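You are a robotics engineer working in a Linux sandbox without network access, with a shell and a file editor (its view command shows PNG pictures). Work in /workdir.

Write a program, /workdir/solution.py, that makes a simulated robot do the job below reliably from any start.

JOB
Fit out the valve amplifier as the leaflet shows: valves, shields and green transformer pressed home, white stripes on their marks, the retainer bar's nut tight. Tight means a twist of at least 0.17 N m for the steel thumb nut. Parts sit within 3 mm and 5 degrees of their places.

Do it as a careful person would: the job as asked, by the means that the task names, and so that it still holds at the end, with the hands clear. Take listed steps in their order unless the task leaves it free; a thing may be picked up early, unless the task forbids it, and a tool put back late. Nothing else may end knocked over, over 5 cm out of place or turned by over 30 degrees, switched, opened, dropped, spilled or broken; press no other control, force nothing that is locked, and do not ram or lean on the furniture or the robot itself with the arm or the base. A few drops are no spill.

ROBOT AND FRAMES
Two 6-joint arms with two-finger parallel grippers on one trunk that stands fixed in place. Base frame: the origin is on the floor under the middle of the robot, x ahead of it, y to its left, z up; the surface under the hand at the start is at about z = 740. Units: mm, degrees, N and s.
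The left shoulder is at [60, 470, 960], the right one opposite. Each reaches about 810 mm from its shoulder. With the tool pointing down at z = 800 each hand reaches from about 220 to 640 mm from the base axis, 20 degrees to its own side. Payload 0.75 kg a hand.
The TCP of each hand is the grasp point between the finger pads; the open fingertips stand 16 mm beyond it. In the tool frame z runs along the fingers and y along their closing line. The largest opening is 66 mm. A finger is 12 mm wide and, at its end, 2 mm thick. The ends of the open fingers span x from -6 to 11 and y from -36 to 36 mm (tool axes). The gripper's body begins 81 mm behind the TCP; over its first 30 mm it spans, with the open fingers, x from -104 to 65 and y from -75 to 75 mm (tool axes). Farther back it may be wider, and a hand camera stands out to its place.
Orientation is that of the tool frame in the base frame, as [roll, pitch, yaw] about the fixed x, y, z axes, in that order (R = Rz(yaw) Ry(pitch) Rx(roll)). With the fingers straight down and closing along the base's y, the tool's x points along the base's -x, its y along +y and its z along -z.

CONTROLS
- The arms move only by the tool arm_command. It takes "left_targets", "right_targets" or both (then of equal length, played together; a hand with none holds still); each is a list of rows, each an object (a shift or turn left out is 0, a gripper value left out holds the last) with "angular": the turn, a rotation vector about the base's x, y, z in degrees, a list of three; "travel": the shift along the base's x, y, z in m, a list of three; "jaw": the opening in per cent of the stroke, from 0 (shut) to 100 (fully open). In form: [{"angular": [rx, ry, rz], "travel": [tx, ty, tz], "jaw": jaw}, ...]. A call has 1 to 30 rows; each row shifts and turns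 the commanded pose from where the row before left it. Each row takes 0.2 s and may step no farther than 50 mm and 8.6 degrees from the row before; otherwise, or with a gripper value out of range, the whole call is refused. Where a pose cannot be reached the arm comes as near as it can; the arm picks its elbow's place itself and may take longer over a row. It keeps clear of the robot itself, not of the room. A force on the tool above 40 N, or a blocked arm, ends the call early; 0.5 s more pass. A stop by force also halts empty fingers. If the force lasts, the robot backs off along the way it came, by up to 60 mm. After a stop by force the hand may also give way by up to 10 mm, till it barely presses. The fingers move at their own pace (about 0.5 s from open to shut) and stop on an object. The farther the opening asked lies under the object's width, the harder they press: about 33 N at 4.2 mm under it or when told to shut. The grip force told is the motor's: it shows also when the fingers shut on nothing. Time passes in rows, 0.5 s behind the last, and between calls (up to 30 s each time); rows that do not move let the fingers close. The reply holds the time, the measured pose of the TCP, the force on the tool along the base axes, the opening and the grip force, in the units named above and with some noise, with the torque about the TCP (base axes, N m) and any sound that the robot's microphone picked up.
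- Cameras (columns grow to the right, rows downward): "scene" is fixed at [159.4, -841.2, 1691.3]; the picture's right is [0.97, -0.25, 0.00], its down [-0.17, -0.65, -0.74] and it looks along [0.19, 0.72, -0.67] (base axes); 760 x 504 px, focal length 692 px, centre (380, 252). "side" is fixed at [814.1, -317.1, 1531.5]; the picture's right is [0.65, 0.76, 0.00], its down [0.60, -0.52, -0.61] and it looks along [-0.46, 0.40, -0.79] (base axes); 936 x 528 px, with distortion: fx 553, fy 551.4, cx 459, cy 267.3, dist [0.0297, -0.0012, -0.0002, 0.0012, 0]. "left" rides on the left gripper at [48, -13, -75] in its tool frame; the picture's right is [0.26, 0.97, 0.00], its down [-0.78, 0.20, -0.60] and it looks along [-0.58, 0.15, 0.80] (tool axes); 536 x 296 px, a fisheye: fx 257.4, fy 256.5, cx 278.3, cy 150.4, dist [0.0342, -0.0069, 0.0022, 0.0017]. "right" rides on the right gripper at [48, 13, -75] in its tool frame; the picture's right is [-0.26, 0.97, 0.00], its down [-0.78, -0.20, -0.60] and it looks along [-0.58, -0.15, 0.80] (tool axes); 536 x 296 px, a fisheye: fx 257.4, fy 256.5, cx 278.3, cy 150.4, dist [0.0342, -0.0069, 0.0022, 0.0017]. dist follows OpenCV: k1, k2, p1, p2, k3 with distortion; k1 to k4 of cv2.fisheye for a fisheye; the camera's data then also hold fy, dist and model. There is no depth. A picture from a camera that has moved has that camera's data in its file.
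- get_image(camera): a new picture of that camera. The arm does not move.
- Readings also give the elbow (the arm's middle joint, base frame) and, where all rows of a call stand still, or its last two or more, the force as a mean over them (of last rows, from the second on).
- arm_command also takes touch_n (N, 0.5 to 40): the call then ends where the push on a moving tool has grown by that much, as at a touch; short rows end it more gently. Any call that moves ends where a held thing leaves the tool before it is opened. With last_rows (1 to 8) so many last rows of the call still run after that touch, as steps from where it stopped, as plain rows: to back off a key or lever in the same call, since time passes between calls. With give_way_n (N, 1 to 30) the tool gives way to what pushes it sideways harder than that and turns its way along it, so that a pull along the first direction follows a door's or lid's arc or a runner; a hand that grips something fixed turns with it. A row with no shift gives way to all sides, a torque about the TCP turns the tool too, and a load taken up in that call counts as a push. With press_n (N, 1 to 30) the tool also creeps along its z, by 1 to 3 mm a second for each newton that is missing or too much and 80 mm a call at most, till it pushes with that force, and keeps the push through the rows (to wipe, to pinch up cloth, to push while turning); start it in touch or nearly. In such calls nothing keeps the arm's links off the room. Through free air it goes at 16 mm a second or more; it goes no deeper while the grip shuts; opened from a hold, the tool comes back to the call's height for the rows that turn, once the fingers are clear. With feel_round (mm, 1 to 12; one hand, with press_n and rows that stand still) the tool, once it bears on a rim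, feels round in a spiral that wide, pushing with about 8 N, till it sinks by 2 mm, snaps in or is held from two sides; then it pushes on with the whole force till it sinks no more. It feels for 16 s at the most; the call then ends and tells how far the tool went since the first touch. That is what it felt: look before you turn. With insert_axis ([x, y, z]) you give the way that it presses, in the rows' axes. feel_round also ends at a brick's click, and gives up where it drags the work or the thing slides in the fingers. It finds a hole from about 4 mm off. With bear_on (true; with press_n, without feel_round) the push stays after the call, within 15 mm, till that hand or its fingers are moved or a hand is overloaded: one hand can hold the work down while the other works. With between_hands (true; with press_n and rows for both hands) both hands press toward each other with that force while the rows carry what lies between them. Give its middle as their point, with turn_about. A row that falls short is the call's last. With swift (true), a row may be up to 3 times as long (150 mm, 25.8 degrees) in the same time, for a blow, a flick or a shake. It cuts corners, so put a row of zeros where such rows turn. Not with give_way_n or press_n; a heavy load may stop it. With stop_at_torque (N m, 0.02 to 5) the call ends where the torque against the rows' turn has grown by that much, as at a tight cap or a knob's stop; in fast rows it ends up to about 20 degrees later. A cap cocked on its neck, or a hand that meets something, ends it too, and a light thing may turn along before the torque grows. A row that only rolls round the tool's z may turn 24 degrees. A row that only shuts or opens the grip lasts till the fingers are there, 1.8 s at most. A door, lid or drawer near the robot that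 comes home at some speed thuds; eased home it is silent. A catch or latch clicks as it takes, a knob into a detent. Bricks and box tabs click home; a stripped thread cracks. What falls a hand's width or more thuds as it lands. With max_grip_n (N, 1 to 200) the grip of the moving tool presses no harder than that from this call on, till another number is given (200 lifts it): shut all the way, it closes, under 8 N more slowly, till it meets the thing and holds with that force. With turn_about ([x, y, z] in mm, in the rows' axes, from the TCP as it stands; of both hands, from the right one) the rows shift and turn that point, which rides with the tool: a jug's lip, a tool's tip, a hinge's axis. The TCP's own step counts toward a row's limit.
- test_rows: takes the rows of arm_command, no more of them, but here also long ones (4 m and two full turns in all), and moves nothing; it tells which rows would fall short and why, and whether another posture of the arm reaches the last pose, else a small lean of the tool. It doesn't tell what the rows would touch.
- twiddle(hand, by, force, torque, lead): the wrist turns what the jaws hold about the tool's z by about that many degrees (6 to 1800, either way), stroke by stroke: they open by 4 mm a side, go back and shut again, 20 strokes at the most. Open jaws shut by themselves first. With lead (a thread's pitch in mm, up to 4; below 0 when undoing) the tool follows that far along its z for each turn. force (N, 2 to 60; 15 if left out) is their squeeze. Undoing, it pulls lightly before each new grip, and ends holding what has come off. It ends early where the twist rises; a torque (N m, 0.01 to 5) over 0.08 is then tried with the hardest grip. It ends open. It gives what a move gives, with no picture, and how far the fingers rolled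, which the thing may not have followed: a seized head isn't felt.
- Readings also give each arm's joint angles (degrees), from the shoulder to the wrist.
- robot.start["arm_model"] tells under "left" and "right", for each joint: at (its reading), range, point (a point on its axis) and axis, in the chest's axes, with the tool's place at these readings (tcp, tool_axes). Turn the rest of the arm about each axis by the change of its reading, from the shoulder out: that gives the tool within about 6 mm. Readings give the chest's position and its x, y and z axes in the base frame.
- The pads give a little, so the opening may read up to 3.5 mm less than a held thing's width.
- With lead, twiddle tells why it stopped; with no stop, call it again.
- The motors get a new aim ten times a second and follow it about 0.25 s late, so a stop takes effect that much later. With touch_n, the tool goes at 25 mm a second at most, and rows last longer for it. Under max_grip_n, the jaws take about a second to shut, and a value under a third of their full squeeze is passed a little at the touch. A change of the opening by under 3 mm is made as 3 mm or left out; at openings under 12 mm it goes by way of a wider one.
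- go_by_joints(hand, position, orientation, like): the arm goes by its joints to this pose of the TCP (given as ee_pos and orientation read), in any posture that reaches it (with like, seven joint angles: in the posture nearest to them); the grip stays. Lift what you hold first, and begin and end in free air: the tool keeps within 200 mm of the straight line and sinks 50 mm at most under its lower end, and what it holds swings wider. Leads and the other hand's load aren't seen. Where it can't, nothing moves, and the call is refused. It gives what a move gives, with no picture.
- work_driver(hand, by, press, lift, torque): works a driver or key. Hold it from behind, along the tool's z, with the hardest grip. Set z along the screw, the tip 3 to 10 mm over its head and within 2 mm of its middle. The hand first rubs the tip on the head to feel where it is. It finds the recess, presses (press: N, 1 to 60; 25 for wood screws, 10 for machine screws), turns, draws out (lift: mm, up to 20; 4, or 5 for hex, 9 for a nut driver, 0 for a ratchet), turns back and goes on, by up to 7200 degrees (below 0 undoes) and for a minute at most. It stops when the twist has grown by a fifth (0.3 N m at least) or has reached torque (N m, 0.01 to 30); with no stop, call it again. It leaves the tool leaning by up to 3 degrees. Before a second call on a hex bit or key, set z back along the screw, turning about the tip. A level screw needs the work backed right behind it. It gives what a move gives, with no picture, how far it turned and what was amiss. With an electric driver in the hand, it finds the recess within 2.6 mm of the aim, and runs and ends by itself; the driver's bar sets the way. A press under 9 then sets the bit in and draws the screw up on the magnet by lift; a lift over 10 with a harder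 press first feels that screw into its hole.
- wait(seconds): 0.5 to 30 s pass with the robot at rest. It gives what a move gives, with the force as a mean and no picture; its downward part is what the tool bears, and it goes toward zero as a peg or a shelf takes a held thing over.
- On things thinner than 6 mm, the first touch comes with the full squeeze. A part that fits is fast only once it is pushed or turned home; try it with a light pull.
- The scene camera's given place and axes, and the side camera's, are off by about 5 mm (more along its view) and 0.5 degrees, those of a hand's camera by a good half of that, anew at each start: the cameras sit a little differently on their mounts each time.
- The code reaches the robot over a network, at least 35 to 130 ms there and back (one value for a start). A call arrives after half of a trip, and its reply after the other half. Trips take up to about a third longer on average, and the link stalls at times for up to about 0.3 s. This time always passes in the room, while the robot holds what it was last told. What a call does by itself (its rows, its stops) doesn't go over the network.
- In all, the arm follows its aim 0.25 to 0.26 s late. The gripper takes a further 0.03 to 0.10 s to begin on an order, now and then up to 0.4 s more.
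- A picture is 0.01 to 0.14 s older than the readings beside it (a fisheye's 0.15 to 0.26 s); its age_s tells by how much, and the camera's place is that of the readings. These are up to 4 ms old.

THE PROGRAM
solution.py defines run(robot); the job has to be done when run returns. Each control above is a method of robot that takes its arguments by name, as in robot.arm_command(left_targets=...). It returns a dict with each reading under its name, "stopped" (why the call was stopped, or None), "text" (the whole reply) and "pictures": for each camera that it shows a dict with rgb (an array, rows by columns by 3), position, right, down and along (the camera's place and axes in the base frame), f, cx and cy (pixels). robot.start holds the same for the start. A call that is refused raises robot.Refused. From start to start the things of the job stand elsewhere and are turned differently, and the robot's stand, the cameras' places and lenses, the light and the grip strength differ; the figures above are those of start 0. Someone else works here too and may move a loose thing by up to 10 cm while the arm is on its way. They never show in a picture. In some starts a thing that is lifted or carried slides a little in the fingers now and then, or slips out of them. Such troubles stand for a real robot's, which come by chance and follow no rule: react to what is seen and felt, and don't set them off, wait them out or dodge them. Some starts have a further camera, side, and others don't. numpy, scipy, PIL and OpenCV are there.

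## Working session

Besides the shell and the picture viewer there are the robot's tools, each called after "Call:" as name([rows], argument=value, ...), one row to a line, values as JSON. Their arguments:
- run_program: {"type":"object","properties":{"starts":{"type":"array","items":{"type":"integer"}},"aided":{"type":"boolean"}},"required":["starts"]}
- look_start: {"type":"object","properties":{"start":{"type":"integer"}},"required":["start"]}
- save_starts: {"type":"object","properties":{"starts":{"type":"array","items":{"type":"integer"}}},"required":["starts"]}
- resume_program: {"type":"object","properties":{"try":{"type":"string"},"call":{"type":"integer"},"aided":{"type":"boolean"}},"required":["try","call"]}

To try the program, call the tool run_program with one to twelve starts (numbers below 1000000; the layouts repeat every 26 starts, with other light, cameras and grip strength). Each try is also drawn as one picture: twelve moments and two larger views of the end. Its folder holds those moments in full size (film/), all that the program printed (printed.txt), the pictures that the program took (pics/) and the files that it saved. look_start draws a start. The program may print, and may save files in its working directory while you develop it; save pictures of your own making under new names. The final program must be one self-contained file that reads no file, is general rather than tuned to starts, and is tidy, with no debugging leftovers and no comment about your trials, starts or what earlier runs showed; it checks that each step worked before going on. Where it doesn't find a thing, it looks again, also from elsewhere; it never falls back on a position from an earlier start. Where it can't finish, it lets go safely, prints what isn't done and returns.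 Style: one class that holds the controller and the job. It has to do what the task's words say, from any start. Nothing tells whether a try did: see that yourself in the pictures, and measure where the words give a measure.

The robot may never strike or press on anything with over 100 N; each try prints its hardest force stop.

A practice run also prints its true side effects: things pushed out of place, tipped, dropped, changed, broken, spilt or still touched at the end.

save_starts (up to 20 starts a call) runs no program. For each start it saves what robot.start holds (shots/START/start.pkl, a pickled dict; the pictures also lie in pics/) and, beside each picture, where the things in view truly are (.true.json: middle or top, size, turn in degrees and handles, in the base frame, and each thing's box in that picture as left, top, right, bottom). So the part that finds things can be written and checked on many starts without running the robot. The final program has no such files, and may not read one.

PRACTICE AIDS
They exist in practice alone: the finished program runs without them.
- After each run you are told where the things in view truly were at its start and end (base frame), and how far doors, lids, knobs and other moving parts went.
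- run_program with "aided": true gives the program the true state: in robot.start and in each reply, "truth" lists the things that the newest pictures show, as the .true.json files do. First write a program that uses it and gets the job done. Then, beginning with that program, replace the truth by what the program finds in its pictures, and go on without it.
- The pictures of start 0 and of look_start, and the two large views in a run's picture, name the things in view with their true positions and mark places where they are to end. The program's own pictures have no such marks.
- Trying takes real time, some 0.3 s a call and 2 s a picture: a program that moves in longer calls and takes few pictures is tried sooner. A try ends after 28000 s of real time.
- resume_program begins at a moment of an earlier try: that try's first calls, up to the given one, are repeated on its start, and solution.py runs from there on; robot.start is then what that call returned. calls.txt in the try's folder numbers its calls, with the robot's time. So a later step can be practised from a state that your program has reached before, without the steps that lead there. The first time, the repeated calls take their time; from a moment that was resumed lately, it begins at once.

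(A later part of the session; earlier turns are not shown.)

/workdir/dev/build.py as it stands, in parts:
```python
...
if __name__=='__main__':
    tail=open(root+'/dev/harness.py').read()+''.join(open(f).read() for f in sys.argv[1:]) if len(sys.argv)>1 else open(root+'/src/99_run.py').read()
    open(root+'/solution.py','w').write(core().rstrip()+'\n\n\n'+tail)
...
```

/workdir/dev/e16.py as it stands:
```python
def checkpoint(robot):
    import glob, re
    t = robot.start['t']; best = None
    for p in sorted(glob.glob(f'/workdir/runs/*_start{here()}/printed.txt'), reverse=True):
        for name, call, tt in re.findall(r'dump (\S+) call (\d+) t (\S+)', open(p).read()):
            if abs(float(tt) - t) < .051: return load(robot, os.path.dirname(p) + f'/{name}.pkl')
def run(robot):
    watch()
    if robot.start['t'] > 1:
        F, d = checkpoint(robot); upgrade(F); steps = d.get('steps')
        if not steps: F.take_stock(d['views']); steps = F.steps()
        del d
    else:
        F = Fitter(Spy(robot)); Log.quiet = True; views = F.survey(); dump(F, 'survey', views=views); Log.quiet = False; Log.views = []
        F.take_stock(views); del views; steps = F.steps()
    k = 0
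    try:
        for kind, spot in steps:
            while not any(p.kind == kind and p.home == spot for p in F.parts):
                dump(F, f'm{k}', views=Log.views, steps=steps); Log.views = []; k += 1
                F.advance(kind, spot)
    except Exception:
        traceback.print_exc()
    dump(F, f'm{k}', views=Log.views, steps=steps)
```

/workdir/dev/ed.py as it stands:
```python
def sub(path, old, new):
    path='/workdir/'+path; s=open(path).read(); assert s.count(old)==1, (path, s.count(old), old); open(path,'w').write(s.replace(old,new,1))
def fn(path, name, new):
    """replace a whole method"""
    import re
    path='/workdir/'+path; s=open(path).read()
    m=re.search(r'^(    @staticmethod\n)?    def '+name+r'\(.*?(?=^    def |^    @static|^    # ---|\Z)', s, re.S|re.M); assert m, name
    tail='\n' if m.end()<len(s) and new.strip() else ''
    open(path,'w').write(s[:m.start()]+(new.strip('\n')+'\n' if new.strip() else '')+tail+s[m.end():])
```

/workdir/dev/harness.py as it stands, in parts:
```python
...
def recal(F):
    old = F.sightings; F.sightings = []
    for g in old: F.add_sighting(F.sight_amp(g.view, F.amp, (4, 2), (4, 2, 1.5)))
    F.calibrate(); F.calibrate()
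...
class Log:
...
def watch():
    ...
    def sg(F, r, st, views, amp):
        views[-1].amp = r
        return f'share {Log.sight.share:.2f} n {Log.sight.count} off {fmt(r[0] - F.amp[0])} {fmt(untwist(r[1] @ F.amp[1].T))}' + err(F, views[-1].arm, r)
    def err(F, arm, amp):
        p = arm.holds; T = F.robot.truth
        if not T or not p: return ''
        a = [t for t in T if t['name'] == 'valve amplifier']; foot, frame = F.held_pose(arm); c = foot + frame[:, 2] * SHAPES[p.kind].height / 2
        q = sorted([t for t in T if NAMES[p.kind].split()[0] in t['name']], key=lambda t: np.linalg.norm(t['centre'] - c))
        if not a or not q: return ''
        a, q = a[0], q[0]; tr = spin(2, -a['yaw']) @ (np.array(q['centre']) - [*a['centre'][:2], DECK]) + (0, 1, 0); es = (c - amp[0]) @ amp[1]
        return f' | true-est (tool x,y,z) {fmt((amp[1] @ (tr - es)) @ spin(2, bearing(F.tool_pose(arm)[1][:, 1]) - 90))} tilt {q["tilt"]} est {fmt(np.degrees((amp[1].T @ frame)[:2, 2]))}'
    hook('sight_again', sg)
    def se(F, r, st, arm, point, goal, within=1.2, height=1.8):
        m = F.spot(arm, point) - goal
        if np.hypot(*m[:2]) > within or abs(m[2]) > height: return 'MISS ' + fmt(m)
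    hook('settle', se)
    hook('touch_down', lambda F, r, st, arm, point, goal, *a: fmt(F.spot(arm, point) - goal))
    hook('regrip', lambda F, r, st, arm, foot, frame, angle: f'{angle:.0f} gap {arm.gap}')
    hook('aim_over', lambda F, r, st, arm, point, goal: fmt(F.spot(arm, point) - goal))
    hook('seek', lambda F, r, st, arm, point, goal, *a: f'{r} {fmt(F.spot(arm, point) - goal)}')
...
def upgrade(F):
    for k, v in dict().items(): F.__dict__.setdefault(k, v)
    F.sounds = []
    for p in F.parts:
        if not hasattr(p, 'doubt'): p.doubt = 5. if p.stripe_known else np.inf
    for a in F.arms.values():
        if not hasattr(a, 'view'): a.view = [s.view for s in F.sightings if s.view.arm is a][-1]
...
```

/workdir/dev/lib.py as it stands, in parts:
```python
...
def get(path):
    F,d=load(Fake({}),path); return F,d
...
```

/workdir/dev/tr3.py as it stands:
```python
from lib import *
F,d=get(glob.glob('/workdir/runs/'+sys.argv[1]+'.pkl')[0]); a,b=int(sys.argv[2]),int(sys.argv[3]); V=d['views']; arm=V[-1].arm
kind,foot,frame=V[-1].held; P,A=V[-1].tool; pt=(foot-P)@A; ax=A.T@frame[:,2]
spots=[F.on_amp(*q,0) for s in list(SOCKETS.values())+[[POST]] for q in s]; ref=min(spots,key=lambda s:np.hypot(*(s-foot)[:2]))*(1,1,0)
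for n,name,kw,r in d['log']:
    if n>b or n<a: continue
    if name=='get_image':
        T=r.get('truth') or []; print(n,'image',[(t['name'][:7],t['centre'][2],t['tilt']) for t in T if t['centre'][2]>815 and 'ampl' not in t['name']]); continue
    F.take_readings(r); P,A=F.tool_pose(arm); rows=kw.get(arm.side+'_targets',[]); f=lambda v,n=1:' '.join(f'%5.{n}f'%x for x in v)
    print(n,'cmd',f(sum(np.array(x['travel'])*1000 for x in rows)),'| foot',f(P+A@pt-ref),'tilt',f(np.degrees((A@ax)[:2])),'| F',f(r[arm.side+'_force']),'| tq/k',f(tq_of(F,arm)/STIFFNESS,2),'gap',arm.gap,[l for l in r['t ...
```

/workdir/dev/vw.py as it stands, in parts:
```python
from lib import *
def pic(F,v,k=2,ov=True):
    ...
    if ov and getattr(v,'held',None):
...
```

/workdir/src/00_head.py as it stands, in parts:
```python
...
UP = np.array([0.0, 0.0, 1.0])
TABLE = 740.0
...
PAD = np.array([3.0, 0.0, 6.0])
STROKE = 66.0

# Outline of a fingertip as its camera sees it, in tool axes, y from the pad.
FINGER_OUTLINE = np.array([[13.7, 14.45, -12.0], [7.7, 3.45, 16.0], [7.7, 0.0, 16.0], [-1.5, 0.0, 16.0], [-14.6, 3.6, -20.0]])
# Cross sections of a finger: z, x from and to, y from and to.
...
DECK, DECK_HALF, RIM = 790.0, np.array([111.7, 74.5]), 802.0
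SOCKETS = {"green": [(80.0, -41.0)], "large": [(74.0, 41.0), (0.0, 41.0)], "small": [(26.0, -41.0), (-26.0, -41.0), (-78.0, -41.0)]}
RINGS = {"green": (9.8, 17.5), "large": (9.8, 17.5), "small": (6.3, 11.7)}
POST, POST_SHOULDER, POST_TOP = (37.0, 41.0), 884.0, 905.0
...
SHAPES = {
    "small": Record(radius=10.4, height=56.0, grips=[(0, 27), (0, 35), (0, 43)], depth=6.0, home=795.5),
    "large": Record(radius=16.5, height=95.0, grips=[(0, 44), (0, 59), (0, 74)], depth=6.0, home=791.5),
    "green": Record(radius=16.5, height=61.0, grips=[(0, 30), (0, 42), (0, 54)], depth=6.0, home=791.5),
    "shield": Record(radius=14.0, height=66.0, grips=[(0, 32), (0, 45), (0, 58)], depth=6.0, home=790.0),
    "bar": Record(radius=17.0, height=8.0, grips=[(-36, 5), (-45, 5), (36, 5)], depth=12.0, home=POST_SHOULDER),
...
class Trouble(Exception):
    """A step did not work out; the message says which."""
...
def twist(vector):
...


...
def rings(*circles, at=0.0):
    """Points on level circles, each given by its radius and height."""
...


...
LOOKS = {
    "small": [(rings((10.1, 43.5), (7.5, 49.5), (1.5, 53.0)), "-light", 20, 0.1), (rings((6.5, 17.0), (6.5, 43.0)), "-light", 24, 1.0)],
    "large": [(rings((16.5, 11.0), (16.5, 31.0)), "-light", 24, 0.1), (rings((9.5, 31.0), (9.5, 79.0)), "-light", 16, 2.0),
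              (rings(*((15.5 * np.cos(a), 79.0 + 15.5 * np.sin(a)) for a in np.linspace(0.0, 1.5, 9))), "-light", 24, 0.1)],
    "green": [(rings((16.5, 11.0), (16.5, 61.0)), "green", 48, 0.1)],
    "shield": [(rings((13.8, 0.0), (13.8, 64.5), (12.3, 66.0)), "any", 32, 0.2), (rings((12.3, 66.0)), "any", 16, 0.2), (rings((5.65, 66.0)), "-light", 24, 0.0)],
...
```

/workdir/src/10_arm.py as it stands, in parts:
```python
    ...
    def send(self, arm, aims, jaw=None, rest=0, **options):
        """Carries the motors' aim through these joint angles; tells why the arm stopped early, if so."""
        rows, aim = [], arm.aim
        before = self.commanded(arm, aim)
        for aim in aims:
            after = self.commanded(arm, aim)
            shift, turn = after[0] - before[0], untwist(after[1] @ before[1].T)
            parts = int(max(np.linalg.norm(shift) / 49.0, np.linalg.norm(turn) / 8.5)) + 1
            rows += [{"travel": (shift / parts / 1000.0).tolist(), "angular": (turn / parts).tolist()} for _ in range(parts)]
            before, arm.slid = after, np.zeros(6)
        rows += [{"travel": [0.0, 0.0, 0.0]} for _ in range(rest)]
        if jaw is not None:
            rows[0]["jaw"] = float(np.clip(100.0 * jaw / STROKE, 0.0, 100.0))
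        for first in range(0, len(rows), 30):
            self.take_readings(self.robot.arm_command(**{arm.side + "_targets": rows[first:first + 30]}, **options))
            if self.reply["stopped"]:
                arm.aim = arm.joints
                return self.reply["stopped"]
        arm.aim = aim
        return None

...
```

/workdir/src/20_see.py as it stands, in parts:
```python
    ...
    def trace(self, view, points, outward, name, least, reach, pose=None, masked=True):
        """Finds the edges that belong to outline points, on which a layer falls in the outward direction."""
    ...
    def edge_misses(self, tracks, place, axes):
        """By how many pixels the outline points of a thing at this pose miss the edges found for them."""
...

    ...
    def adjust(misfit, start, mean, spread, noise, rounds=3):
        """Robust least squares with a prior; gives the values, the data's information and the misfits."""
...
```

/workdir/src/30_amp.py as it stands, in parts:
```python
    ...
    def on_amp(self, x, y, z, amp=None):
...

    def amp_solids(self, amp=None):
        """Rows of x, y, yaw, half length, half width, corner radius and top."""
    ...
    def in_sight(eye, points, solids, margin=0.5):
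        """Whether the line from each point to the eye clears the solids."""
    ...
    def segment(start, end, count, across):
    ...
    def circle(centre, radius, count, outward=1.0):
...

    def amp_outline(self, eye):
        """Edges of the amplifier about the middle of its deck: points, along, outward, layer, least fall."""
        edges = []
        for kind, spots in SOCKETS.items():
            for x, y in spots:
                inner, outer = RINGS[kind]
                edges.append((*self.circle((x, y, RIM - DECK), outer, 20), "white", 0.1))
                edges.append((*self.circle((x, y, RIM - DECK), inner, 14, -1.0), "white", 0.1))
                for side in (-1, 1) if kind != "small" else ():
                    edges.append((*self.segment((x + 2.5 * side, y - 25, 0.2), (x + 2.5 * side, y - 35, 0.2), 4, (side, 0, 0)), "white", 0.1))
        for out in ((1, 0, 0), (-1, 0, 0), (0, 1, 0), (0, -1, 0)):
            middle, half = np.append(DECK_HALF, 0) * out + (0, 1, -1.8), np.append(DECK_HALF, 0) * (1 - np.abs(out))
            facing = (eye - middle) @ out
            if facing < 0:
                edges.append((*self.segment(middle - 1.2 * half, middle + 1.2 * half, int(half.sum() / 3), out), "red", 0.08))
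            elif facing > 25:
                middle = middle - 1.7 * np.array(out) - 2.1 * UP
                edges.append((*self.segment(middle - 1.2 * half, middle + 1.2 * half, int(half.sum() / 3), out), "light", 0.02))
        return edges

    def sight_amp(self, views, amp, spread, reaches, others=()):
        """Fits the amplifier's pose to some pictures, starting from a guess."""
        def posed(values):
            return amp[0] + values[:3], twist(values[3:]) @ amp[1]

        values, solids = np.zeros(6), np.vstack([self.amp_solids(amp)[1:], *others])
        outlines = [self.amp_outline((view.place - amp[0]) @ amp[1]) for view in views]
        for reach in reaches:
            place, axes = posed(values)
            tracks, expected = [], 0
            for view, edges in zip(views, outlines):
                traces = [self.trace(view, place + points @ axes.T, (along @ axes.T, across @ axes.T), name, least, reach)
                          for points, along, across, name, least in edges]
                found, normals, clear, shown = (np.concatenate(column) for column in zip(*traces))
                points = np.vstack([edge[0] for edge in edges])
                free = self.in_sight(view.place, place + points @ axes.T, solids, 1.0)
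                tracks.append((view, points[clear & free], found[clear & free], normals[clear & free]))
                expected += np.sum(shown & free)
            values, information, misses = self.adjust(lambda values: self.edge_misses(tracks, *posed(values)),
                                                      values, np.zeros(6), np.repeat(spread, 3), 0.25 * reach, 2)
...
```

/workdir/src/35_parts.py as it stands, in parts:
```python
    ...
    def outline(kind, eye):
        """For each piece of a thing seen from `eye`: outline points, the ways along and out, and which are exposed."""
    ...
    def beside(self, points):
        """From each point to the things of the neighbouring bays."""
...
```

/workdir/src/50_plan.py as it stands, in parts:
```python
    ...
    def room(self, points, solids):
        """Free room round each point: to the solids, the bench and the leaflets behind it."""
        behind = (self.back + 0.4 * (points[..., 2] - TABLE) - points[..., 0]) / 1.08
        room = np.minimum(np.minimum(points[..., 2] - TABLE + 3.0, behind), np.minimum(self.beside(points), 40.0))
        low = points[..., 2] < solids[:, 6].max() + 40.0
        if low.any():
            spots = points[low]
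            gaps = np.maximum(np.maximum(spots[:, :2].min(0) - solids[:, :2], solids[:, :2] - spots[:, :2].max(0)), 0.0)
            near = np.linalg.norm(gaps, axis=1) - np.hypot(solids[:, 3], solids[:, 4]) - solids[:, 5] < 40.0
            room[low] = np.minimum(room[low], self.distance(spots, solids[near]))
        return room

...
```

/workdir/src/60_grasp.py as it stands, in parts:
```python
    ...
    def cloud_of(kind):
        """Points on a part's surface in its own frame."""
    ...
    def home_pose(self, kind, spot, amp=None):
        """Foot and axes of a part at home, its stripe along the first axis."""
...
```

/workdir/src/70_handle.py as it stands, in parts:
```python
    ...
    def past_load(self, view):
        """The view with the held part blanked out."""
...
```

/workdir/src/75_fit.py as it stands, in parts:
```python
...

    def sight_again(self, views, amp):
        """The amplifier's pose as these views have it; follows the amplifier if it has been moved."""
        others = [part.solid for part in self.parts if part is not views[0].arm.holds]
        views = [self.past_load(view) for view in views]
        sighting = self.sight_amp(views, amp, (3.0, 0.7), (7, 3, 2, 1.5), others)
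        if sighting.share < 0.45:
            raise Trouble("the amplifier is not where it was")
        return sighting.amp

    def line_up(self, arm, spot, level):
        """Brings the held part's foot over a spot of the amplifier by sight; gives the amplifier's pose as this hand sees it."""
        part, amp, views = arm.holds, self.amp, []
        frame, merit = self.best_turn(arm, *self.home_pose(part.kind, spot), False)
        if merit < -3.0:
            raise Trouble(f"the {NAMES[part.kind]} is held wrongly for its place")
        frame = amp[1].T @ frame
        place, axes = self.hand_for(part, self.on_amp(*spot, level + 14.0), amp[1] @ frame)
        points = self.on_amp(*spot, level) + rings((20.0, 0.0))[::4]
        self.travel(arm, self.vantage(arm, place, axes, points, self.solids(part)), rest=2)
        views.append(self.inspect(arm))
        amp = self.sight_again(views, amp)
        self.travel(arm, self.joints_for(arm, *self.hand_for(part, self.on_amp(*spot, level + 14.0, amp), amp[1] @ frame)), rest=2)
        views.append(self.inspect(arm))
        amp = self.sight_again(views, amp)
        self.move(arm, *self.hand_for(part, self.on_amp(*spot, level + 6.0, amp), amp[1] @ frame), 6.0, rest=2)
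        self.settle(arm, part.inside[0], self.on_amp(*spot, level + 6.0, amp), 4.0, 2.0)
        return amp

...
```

View /tmp/m.png

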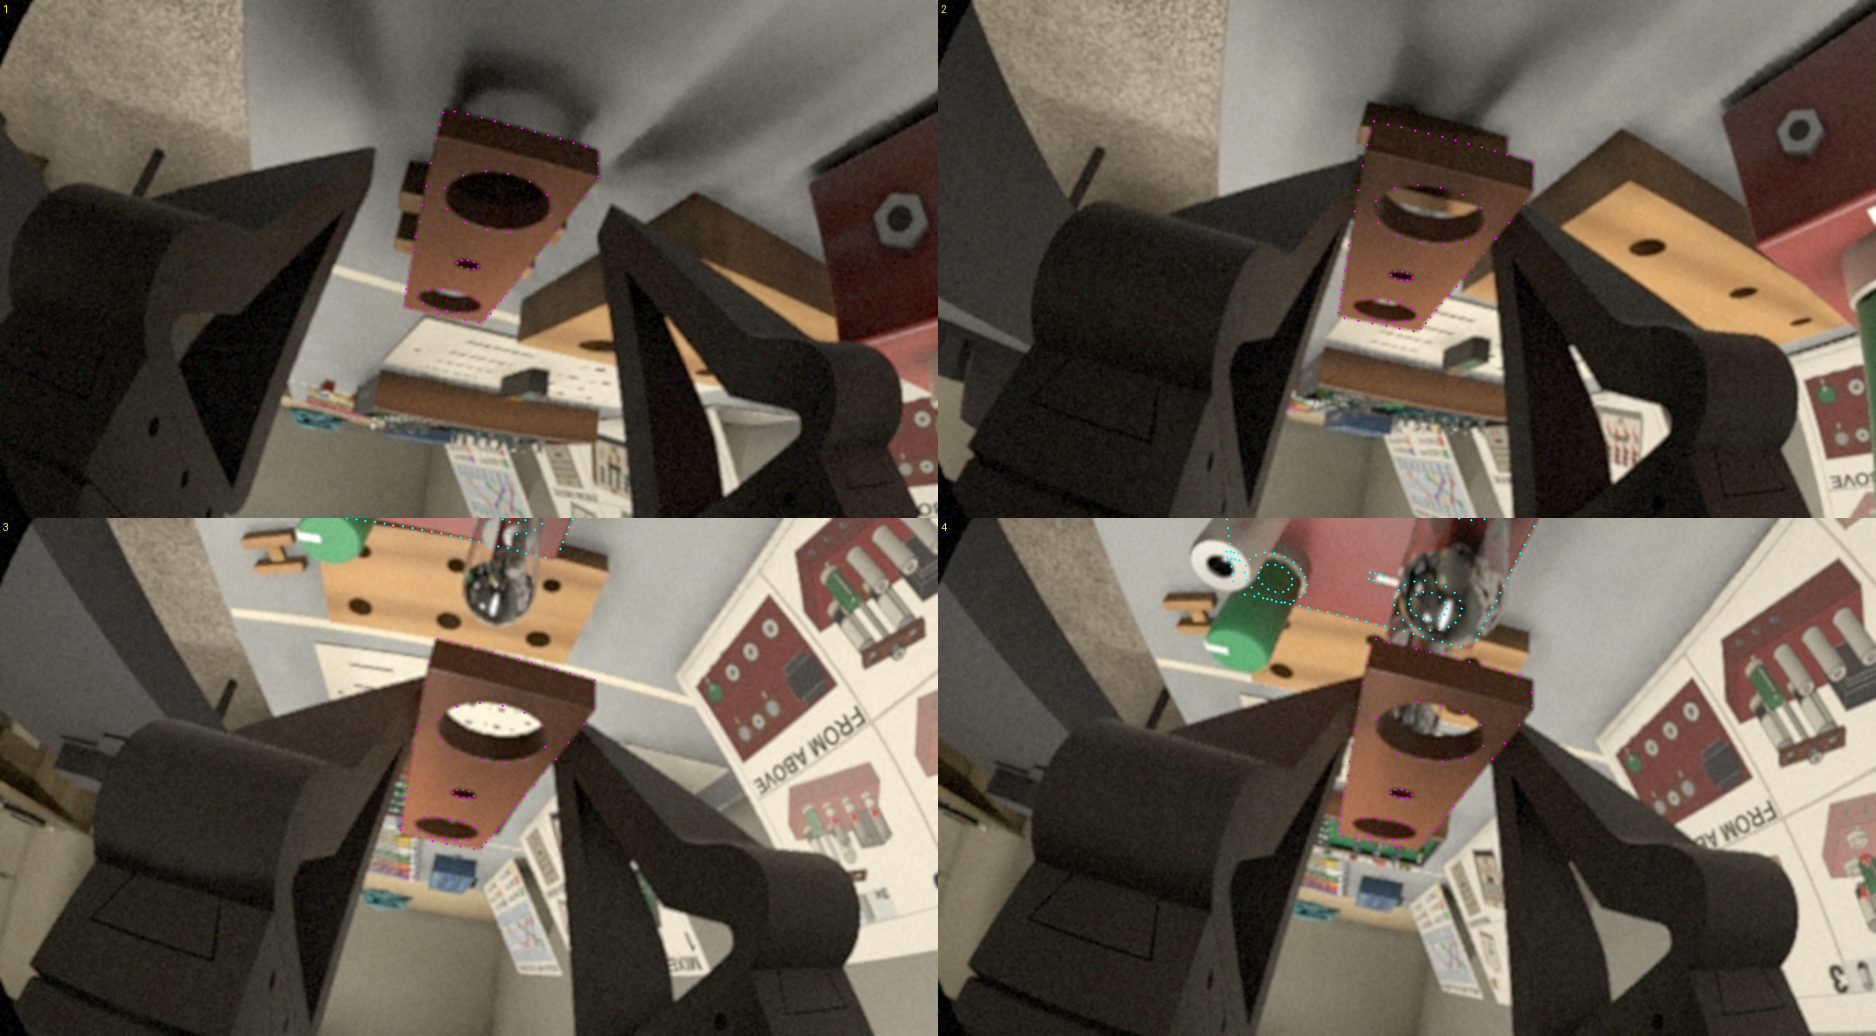

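```bash
cd /workdir/dev; cat > /tmp/e.py <<'E'
from ed import *
sub('src/00_head.py','STROKE = 66.0\n','STROKE = 66.0\n# The front and the top of the beam that carries the arms.\nBEAM_FRONT, BEAM_TOP = 184.0, 840.0\n')
sub('src/50_plan.py','''        room = np.minimum(np.minimum(points[..., 2] - TABLE + 3.0, behind), np.minimum(self.beside(points), 40.0))
''','''        beam = np.maximum(points[..., 0] - BEAM_FRONT, points[..., 2] - BEAM_TOP)
        room = np.minimum(np.minimum(points[..., 2] - TABLE + 3.0, np.minimum(behind, beam)), np.minimum(self.beside(points), 40.0))
''')
sub('src/50_plan.py','to the solids, the bench and the leaflets behind it.','to the solids, the bench, the beam before it and the leaflets behind it.')
sub('src/10_arm.py','''            if self.reply["stopped"]:
                arm.aim = arm.joints
                return self.reply["stopped"]
''','''            short = max(map(float, re.findall(r"short by ([\\d.]+) mm", self.reply["text"])), default=0.0)
            if self.reply["stopped"] or short > 4.0:
                arm.aim = arm.joints
                return self.reply["stopped"] or "out of reach"
''')
fn('src/30_amp.py','amp_outline','''
    def amp_outline(self, eye):
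        """Edges of the bare amplifier about the middle of its deck: points, along, outward, layer, least fall."""
        edges = []
        for kind, spots in SOCKETS.items():
            for x, y in spots:
                inner, outer = RINGS[kind]
                edges.append((*self.circle((x, y, RIM - DECK), outer, 20), "white", 0.1))
                edges.append((*self.circle((x, y, RIM - DECK), inner, 14, -1.0), "white", 0.1))
                for side in (-1, 1) if kind != "small" else ():
                    edges.append((*self.segment((x + 2.5 * side, y - 25, 0.2), (x + 2.5 * side, y - 35, 0.2), 4, (side, 0, 0)), "white", 0.1))
        for out in ((1, 0, 0), (-1, 0, 0), (0, 1, 0), (0, -1, 0)):
            middle, half = np.append(DECK_HALF, 0) * out + (0, 1, -1.8), np.append(DECK_HALF, 0) * (1 - np.abs(out))
            facing = (eye - middle) @ out
            if facing < 0:
                edges.append((*self.segment(middle - 1.2 * half, middle + 1.2 * half, int(half.sum() / 3), out), "red", 0.08))
            elif facing > 25:
                middle = middle - 1.7 * np.array(out) - 2.1 * UP
                edges.append((*self.segment(middle - 1.2 * half, middle + 1.2 * half, int(half.sum() / 3), out), "light", 0.02))
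        return edges

    def landmarks(self, view, amp):
        """The edges of the amplifier and of its fitted parts that nothing hides from a camera."""
        place, axes = amp
        eye, groups, visible = (view.place - place) @ axes, [], []
        groups.append((None, self.amp_outline(eye)))
        for part in self.parts:
            if part.home and part.kind in ("green", "large", "shield"):
                foot = np.append(part.home, SHAPES[part.kind].home - DECK)
                groups.append((part, [(points[exposed] + foot, along[exposed], across[exposed], name, 0.05) for (points, along, across, exposed), (_, name, _, slack)
                                      in zip(self.outline(part.kind, eye - foot), LOOKS[part.kind]) if slack < 0.5]))
        for owner, edges in groups:
            others = [part.solid for part in self.parts if part is not view.arm.holds and not (owner and part.home == owner.home)]
            solids = np.vstack([self.amp_solids(amp)[1:], *others])
            for points, along, across, name, least in edges:
                free = self.in_sight(view.place, place + points @ axes.T, solids, 1.0)
                visible += [(points[free], along[free], across[free], name, least)] * int(free.any())
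        return visible
''')
fn('src/30_amp.py','sight_amp','''
    def sight_amp(self, views, amp, spread, reaches):
        """Fits the amplifier's pose to some pictures, starting from a guess."""
        def posed(values):
            return amp[0] + values[:3], twist(values[3:]) @ amp[1]

        values, outlines = np.zeros(6), [self.landmarks(view, amp) for view in views]
        for reach in reaches:
            place, axes = posed(values)
            tracks, expected = [], 0
            for view, edges in zip(views, outlines):
                traces = [self.trace(view, place + points @ axes.T, (along @ axes.T, across @ axes.T), name, least, reach)
                          for points, along, across, name, least in edges]
                found, normals, clear, shown = (np.concatenate(column) for column in zip(*traces))
                tracks.append((view, np.vstack([edge[0] for edge in edges])[clear], found[clear], normals[clear]))
                expected += np.sum(shown)
            values, information, misses = self.adjust(lambda values: self.edge_misses(tracks, *posed(values)),
                                                      values, np.zeros(6), np.repeat(spread, 3), 0.25 * reach, 2)
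        count = np.sum(np.abs(misses) < 1.0)
        return Record(view=views[0], amp=posed(values), information=information, share=count / max(expected, 20), count=count)
''')
fn('src/75_fit.py','sight_again','''
    def sight_again(self, views, amp):
        """The amplifier's pose as these views have it; once the bar is on, that tells best where the post is."""
        views = [self.past_load(view) for view in views]
        sighting = self.sight_amp(views, amp, (3.0, 0.7), (7, 3, 2, 1.5))
        for bar in (part for part in self.parts if part.kind == "bar" and part.home):
            foot, frame = self.home_pose("bar", POST, sighting.amp)
            fit = self.fit(views, "bar", foot, frame, (5.0, 5.0, 3.0, 1.0, 1.0, 8.0), (7, 3, 2))
            if fit.share > 0.45:
                return sighting.amp[0] + fit.foot - foot, sighting.amp[1]
        if sighting.share < 0.45:
            raise Trouble("the amplifier is not where it was")
        return sighting.amp
''')
sub('src/75_fit.py','points = self.on_amp(*spot, level) + rings((20.0, 0.0))[::4]','points = self.on_amp(*spot, level) + rings({"bar": (45.0, -35.0), "nut": (30.0, -13.0)}.get(part.kind, (20.0, 0.0)))[::4]')
sub('dev/harness.py',"return f'share {Log.sight.share:.2f} n","return f'fit {Log.fit.share:.2f} share {Log.sight.share:.2f} n")
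E
PYTHONPATH=$PYTHONPATH:. python3 /tmp/e.py; cat > /tmp/q.py <<'E'
from lib import *
# offline check of the sighting on run 037/038 views
for p in ['038_start0/m1','037_start0/m9','037_start0/m10','037_start0/m11','037_start0/m7','037_start0/m8']:
    F,d=get('/workdir/runs/'+p+'.pkl'); upgrade(F); V=[v for v in d['views'] if getattr(v,'amp',None)]
    if not V: continue
    kind,foot,frame=V[-1].held; part=min([q for q in F.parts if q.kind==kind],key=lambda q:np.linalg.norm(q.foot-foot)); part.home=None; arm=V[-1].arm; arm.holds=part
    for v in V: v.layers={}
    P,A=V[-1].tool; part.cloud=(foot+F.cloud_of(kind)@frame.T-P)@A
    t=time.time(); s=F.sight_amp([F.past_load(v) for v in V],F.amp,(3,.7),(7,3,2,1.5))
    print(p,kind,'%.2f'%s.share,s.count,F.on_amp(*POST,905,s.amp)-F.on_amp(*POST,905),'old',F.on_amp(*POST,905,V[-1].amp)-F.on_amp(*POST,905),'%.1fs'%(time.time()-t))
E
PYTHONPATH=$PYTHONPATH:. python3 /tmp/q.py; cd ..; python3 dev/build.py dev/e16.py
```

```text
038_start0/m1 bar 0.68 138 [-0.7  -0.62  0.3 ] old [-1.12 -0.29 -0.71] 0.2s
037_start0/m9 shield 0.63 141 [ 1.79 -1.07 -0.49] old [ 0.02  0.4  -0.33] 0.1s
037_start0/m10 shield 0.67 90 [-1.35 -1.03 -0.45] old [-1.05  0.79  0.03] 0.1s
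037_start0/m11 shield 0.60 73 [0.09 0.31 1.33] old [-0.2   0.96  0.74] 0.1s
037_start0/m7 green 0.87 178 [-0.1   0.38 -0.67] old [-0.12  0.44 -0.68] 0.1s
037_start0/m8 large 0.78 122 [0.54 0.61 0.19] old [ 0.18  1.14 -1.09] 0.1s
```

Call:
resume_program(try="038_start0", call=580, aided=true)

```text
start 0: the program ran to its end; ended at 970 s after 56 calls; force stops 0; side effects: none; picture: runs/040_start0/film.png
truly, at the start (base frame, mm): valve amplifier middle [461.0, 57.0, 822.0], turned -93.0 degrees; retainer bar middle [317.0, -125.0, 756.0], turned -80.0 degrees; large valve middle [610.0, -66.0, 787.0], turned -35.0 degrees; large valve middle [622.0, -154.0, 787.0], turned 85.0 degrees; small valve middle [604.0, -13.0, 768.0], turned -164.0 degrees; small valve middle [271.0, -24.0, 768.0], turned -52.0 degrees; small valve middle [561.0, -206.0, 768.0], turned 65.0 degrees; green transformer middle [393.0, -161.0, 781.0], turned -65.0 degrees; valve shield middle [309.0, 85.0, 773.0], turned 87.0 degrees; valve shield middle [326.0, 140.0, 773.0], turned -177.0 degrees; valve shield middle [342.0, 202.0, 773.0], turned 31.0 degrees; steel thumb nut middle [263.0, 230.0, 747.0], turned -92.0 degrees; orange block middle [410.0, 263.0, 765.0], turned -94.0 degrees; short cream block middle [330.0, 263.0, 752.0], turned -90.0 degrees; wooden rest middle [317.0, -125.0, 746.0], turned 10.0 degrees; teal block middle [410.0, 337.0, 777.0], turned -98.0 degrees
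truly, at the end (base frame, mm): valve amplifier middle [461.0, 57.0, 822.0], turned -93.0 degrees; retainer bar middle [498.0, 18.0, 888.0], turned -92.0 degrees; large valve middle [497.0, -19.0, 840.0], turned -90.0 degrees; large valve middle [501.0, 55.0, 840.0], turned -94.0 degrees; small valve middle [417.0, 33.0, 824.0], turned 151.0 degrees; green transformer middle [415.0, -21.0, 824.0], turned -94.0 degrees; valve shield middle [423.0, 137.0, 824.0], turned 22.0 degrees; valve shield middle [420.0, 85.0, 824.0], turned 163.0 degrees; valve shield middle [417.0, 33.0, 823.0], turned 74.0 degrees; steel thumb nut middle [593.0, 46.0, 747.0], turned -179.0 degrees; valve rack middle [469.0, -131.0, 751.0], turned -90.0 degrees; amplifier leaflet middle [767.0, 37.0, 873.0], turned -86.0 degrees; tall brown block middle [570.0, 263.0, 790.0], turned -86.0 degrees; wooden rest middle [317.0, -125.0, 746.0], turned 10.0 degrees; orange block middle [490.0, 263.0, 765.0], turned -88.0 degrees; orange block middle [410.0, 263.0, 765.0], turned -94.0 degrees
dump m0 call 580 t 890.6
  #580 next_move(0) ==== nut (37.0, 41.0): nut at [260.,228.,740.] left merit 3.3 lean 25 head -127 h 15 aside None t 891
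  #583 confirm(0) v0 score 1.16 moved [-0.5,0.4,-0.3] z 739.9 tilt [-0.,0.]
  #588 confirm(0) v1 score 1.18 moved [-0.1,-0.5,-0.6] z 739.4 tilt [-0.1,-0.1]
  #593 inspect(1) v2 share 0.71/0.71 change [0.1,-0.5,0.6,-0.2,0.] gap 23.8
  #595 inspect(1) v3 share 0.85/0.85 change [-0.,0.,-0.6,0.2,0.] gap 23.8
  #595 sight_again(0) fit 0.65 share 0.15 n 3 off [0.3,1.1,-1.4] [-0.,-0.,-0.] | true-est (tool x,y,z) [-2.7,0.6,-0.2] tilt 1 est [0.8,-0.5]
  #597 inspect(1) v4 share 0.80/0.80 change [-0.,0.1,-0.5,-0.1,0.] gap 23.8
  #597 sight_again(0) fit 0.74 share 0.25 n 5 off [-0.,1.1,-1.2] [-0.,-0.1,-0.1] | true-est (tool x,y,z) [-3.3,0.7,0.] tilt 1 est [0.1,0.6]
  #600 aim_over(2) [-0.1,-0.5,4.9]
  #604 touch_down(4) [-1.7,0.1,3.3]
  #607 seek(3) True [1.7,-1.4,-3.9]
  #611 touch_down(4) [0.5,-0.9,1.5]
  #622 regrip(11) 44 gap 22.8
  #623 swivel(1) -84.0 turn 88.1 off [1.2,-2.6,11.4] Tz 0.14
   HEARD 625 ['heard: thud']
  regrip raised: the fingers did not close on the thumb nut
Traceback (most recent call last):
  File "solution.py", line 1999, in run
    F.advance(kind, spot)
    ~~~~~~~~~^^^^^^^^^^^^
  File "solution.py", line 1741, in advance
    {"shield": self.cover, "bar": self.lay_bar, "nut": self.screw_on}.get(kind, self.plug_in)(move.arm, spot)
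    ~~~~~~~~~~~~~~~~~~~~~~~~~~~~~~~~~~~~~~~~~~~~~~~~~~~~~~~~~~~~~~~~~~~~~~~~~~~~~~~~~~~~~~~~~^^^^^^^^^^^^^^^^
  File "solution.py", line 1703, in screw_on
    self.regrip(arm, foot, frame, min(high, 150.0 + low))
    ~~~~~~~~~~~^^^^^^^^^^^^^^^^^^^^^^^^^^^^^^^^^^^^^^^^^^
  File "solution.py", line 1919, in g
    try: r = f(self, *a, **k)
             ~^^^^^^^^^^^^^^^
  File "solution.py", line 1568, in regrip
    self.clasp(arm, part)
    ~~~~~~~~~~^^^^^^^^^^^
  File "solution.py", line 1407, in clasp
    raise Trouble(f"the fingers did not close on the {NAMES[part.kind]}")
<run_path>.Trouble: the fingers did not close on the thumb nut
dump m1 call 636 t 970.0
```

```bash
cd /workdir/dev; python3 tr3.py '040*/m1' 597 636 | cut -c1-220; python3 vw.py '040*/m1' 2 1 2 3 4
```

```text
597 image [('retaine', 888.0, 0), ('large v', 840.0, 0), ('large v', 840.0, 0), ('small v', 824.0, 0), ('green t', 824.0, 0), ('valve s', 824.0, 0), ('valve s', 824.0, 0), ('valve s', 823.0, 0), ('steel t', 921.0, 1)]
598 cmd  -1.3  -2.7  -4.8 | foot   0.2   1.7 908.3 tilt  -0.0  -0.0 | F  19.7 -21.2   2.4 | tq/k -0.00 -1.33  0.21 -0.17 -0.51 -0.15 gap 23.8 
599 cmd  -0.8  -0.3  -0.2 | foot   0.7   1.6 908.7 tilt  -0.0   0.2 | F   7.4  -6.5  -4.4 | tq/k  0.19 -1.35 -0.11  0.13  0.45  0.10 gap 23.8 
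600 cmd  -0.4  -0.4   0.0 | foot  -0.4   0.5 908.8 tilt  -0.1   0.3 | F   7.9  -7.5  -3.3 | tq/k  0.12 -1.18 -0.04  0.20  0.46  0.18 gap 23.8 
601 cmd  -0.4   0.5 -25.7 | foot  -1.5   1.3 906.9 tilt   0.2  -0.0 | F   6.6  -6.7   5.8 | tq/k  0.06  0.53  0.28  0.07 -0.46  0.06 gap 23.8 
602 cmd  -0.3   0.3 -10.1 | foot  -2.0   1.3 903.6 tilt   0.4  -0.2 | F  -6.0   7.3   5.8 | tq/k  0.13  1.69  0.21 -0.13 -0.17 -0.06 gap 23.8 
603 cmd   0.1  -0.1   2.3 | foot  -2.0   1.2 903.6 tilt   0.5  -0.3 | F -15.8  17.8  -0.1 | tq/k  0.12  1.47 -0.08 -0.25  0.48 -0.13 gap 23.8 
604 cmd  -0.0   0.0  -0.4 | foot  -2.0   1.2 903.6 tilt   0.5  -0.3 | F -10.6  13.6   2.1 | tq/k  0.33  1.49  0.04 -0.09  0.28 -0.06 gap 23.8 
605 cmd   2.7   3.7   1.1 | foot  -1.7   1.2 903.6 tilt   0.6  -0.2 | F   2.9  -3.9   8.7 | tq/k -0.11  1.41  0.40 -0.27 -0.44 -0.13 gap 23.8 
606 cmd  -1.8  -4.9   0.5 | foot  -1.3   0.5 903.5 tilt   0.5  -0.1 | F -16.7  18.9   0.1 | tq/k  0.16  1.50 -0.11  0.12  0.19  0.04 gap 23.8 
607 cmd   5.1   3.4   0.1 | foot   1.5  -0.3 899.9 tilt   0.2   0.1 | F  -8.9   7.3   0.2 | tq/k -0.33  0.73 -0.03 -0.14  0.22 -0.08 gap 23.8 
608 cmd   0.5  -0.6  -4.5 | foot   2.0  -0.5 897.4 tilt   0.1   0.1 | F   3.9  -5.5   6.6 | tq/k -0.20  0.87  0.30  0.02 -0.50  0.05 gap 23.8 
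609 cmd  -3.2  -2.6  -5.6 | foot   2.1  -1.3 896.3 tilt  -0.1   0.0 | F  -0.9   2.0   7.0 | tq/k  0.13  1.71  0.39 -0.18  0.42  0.01 gap 23.2 
610 cmd   0.3  -0.3  10.4 | foot   1.9  -1.3 896.5 tilt  -0.0  -0.0 | F  -2.2   4.8  -0.4 | tq/k  0.33  0.37  0.03 -0.02  0.61  0.11 gap 23.2 
611 cmd   1.3   2.4 -11.4 | foot   2.0  -1.2 896.4 tilt  -0.0  -0.0 | F -11.2  12.0   3.8 | tq/k -0.07  1.79  0.13 -0.19  0.39  0.17 gap 23.2 
612 cmd   0.5  -3.4  15.0 | foot   1.9  -1.3 896.5 tilt   0.0  -0.1 | F -13.7  13.6  -2.2 | tq/k -0.16  0.59 -0.22  0.06  0.09  0.01 gap 23.2 
613 cmd   0.0   0.0   0.0 | foot   2.1  -1.4 896.8 tilt  -0.0  -0.0 | F -14.4  13.4  -3.4 | tq/k -0.30  0.38 -0.27  0.03  0.14  0.03 gap 48.2 
614 cmd   0.6  -0.2  44.4 | foot   1.9  -1.8 918.5 tilt  -0.0  -0.0 | F  -2.1   1.8  -8.4 | tq/k -0.06 -1.46 -0.37  0.10  0.45 -0.02 gap 48.2 
615 cmd   0.0   0.0   0.0 | foot   1.8  -1.9 918.7 tilt  -0.0  -0.0 | F  -2.3   1.9  -8.4 | tq/k -0.08 -1.46 -0.37  0.04  0.41 -0.02 gap 48.2 
616 cmd  -0.6   1.4 -21.2 | foot   1.3   1.7 920.8 tilt  -0.3  -0.1 | F -17.3  21.7  -3.3 | tq/k -0.12  0.85 -0.15 -0.00 -0.52  0.09 gap 48.2 
617 cmd  -4.1  -1.0   3.4 | foot  -1.2   0.9 903.7 tilt  -0.3   0.2 | F  17.2 -23.3   2.0 | tq/k -0.05 -1.23  0.10 -0.07 -0.15  0.07 gap 48.2 
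618 cmd   2.6  -1.0 -21.3 | foot  -0.9  -1.0 904.0 tilt  -0.2   0.4 | F  -8.5  11.7  -0.5 | tq/k  0.12  0.56 -0.09  0.03 -0.51 -0.01 gap 48.2 
619 cmd   0.1   4.5 -11.1 | foot  -0.6   2.7 893.8 tilt   0.3  -0.4 | F  -9.1  14.3  -0.9 | tq/k  0.26  0.79 -0.03 -0.18  0.36 -0.06 gap 48.2 
620 cmd  -1.3  -3.7  26.5 | foot  -0.7   2.8 894.2 tilt   0.2  -0.5 | F   2.3  -2.9  -3.1 | tq/k  0.04 -0.94 -0.18 -0.18 -0.21 -0.01 gap 48.2 
621 cmd   0.1  -1.4   6.9 | foot  -0.3   1.3 898.6 tilt  -0.1  -0.1 | F   3.5  -4.4  -4.0 | tq/k  0.06 -1.28 -0.24 -0.05 -0.33  0.06 gap 48.2 
622 cmd   0.0   0.0   0.0 | foot  -0.7   0.6 900.1 tilt  -0.1   0.2 | F   8.2 -10.1   0.5 | tq/k  0.13 -0.70 -0.01  0.15 -0.34  0.14 gap 22.8 
623 cmd   4.1   5.9 -20.4 | foot   1.2  -1.0 910.8 tilt   1.0   1.0 | F -24.3  20.5  -5.8 | tq/k -0.06  0.71 -0.18  0.18  0.48  0.01 gap 22.8 
624 cmd   1.1  -2.9  25.8 | foot   4.0  -4.4 936.9 tilt   0.9   2.7 | F -24.0  20.2  -7.1 | tq/k -0.04  0.68 -0.09  0.17  0.46  0.14 gap 22.8 
625 cmd   0.0   0.0   0.0 | foot   4.4  -4.4 937.6 tilt   0.9   2.6 | F -23.3  18.6  -6.5 | tq/k -0.23  0.71 -0.05 -0.13  0.43  0.09 gap 47.8 ['heard: thud']
626 cmd   0.0   0.0   0.8 | foot   4.7  -4.9 938.5 tilt   0.9   2.7 | F -24.1  20.4  -6.9 | tq/k -0.02  0.76 -0.05 -0.17  0.46  0.04 gap 47.8 
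627 cmd   0.0   0.0   0.0 | foot   4.9  -4.9 938.7 tilt   0.8   2.7 | F -22.6  18.8  -6.6 | tq/k -0.08  0.68 -0.05 -0.15  0.46  0.03 gap 47.8 
628 cmd  -3.6   1.7  -9.1 | foot   1.3   4.7 924.7 tilt  -1.2   0.2 | F  -5.8   8.0   1.4 | tq/k  0.09  0.79  0.03 -0.17 -0.49 -0.02 gap 47.8 
629 cmd  -5.3  -3.9 -12.5 | foot  -2.9   0.5 913.1 tilt  -0.8  -0.0 | F  -2.1   4.2   2.8 | tq/k  0.22  0.85  0.13 -0.19 -0.14 -0.16 gap 47.8 
630 cmd   4.0   2.7   1.1 | foot  -1.9   1.2 912.1 tilt  -0.8  -0.1 | F -10.8  12.8  -0.5 | tq/k -0.20  0.81 -0.04 -0.14 -0.24 -0.08 gap 47.8 
631 cmd   0.6  -0.4  -9.9 | foot  -0.2   0.1 905.2 tilt  -0.4   0.6 | F   0.3  -1.9   3.4 | tq/k -0.17  0.61  0.15  0.14 -0.16 -0.04 gap 47.8 
632 cmd  -1.2   1.9  -4.4 | foot  -1.9   1.9 900.3 tilt   0.3   0.0 | F  -2.4   2.8   2.1 | tq/k -0.08  0.73  0.13  0.07  0.24  0.02 gap 47.8 
633 cmd   2.0  -0.9   0.6 | foot  -1.4   2.8 898.4 tilt   0.4  -0.1 | F  -5.8   6.8   1.3 | tq/k -0.06  0.64 -0.00 -0.12 -0.46 -0.07 gap 47.8 
634 cmd  -1.1  -3.3  22.9 | foot  -0.6   1.5 898.4 tilt   0.2   0.3 | F  19.3 -26.6   1.3 | tq/k -0.09 -1.63  0.05 -0.15 -0.50 -0.08 gap 47.8 
635 cmd   0.0   0.0   0.0 | foot  -1.1   0.6 901.4 tilt   0.0   0.5 | F  11.1 -15.2   0.3 | tq/k -0.06 -1.01  0.02  0.03 -0.14  0.05 gap 0.0 
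636 cmd   0.0   0.0   0.0 | foot  -1.1   0.1 900.0 tilt   0.0   0.6 | F  18.8 -25.9   1.8 | tq/k -0.10 -1.49  0.07  0.10 -0.48  0.09 gap 38.0 
```

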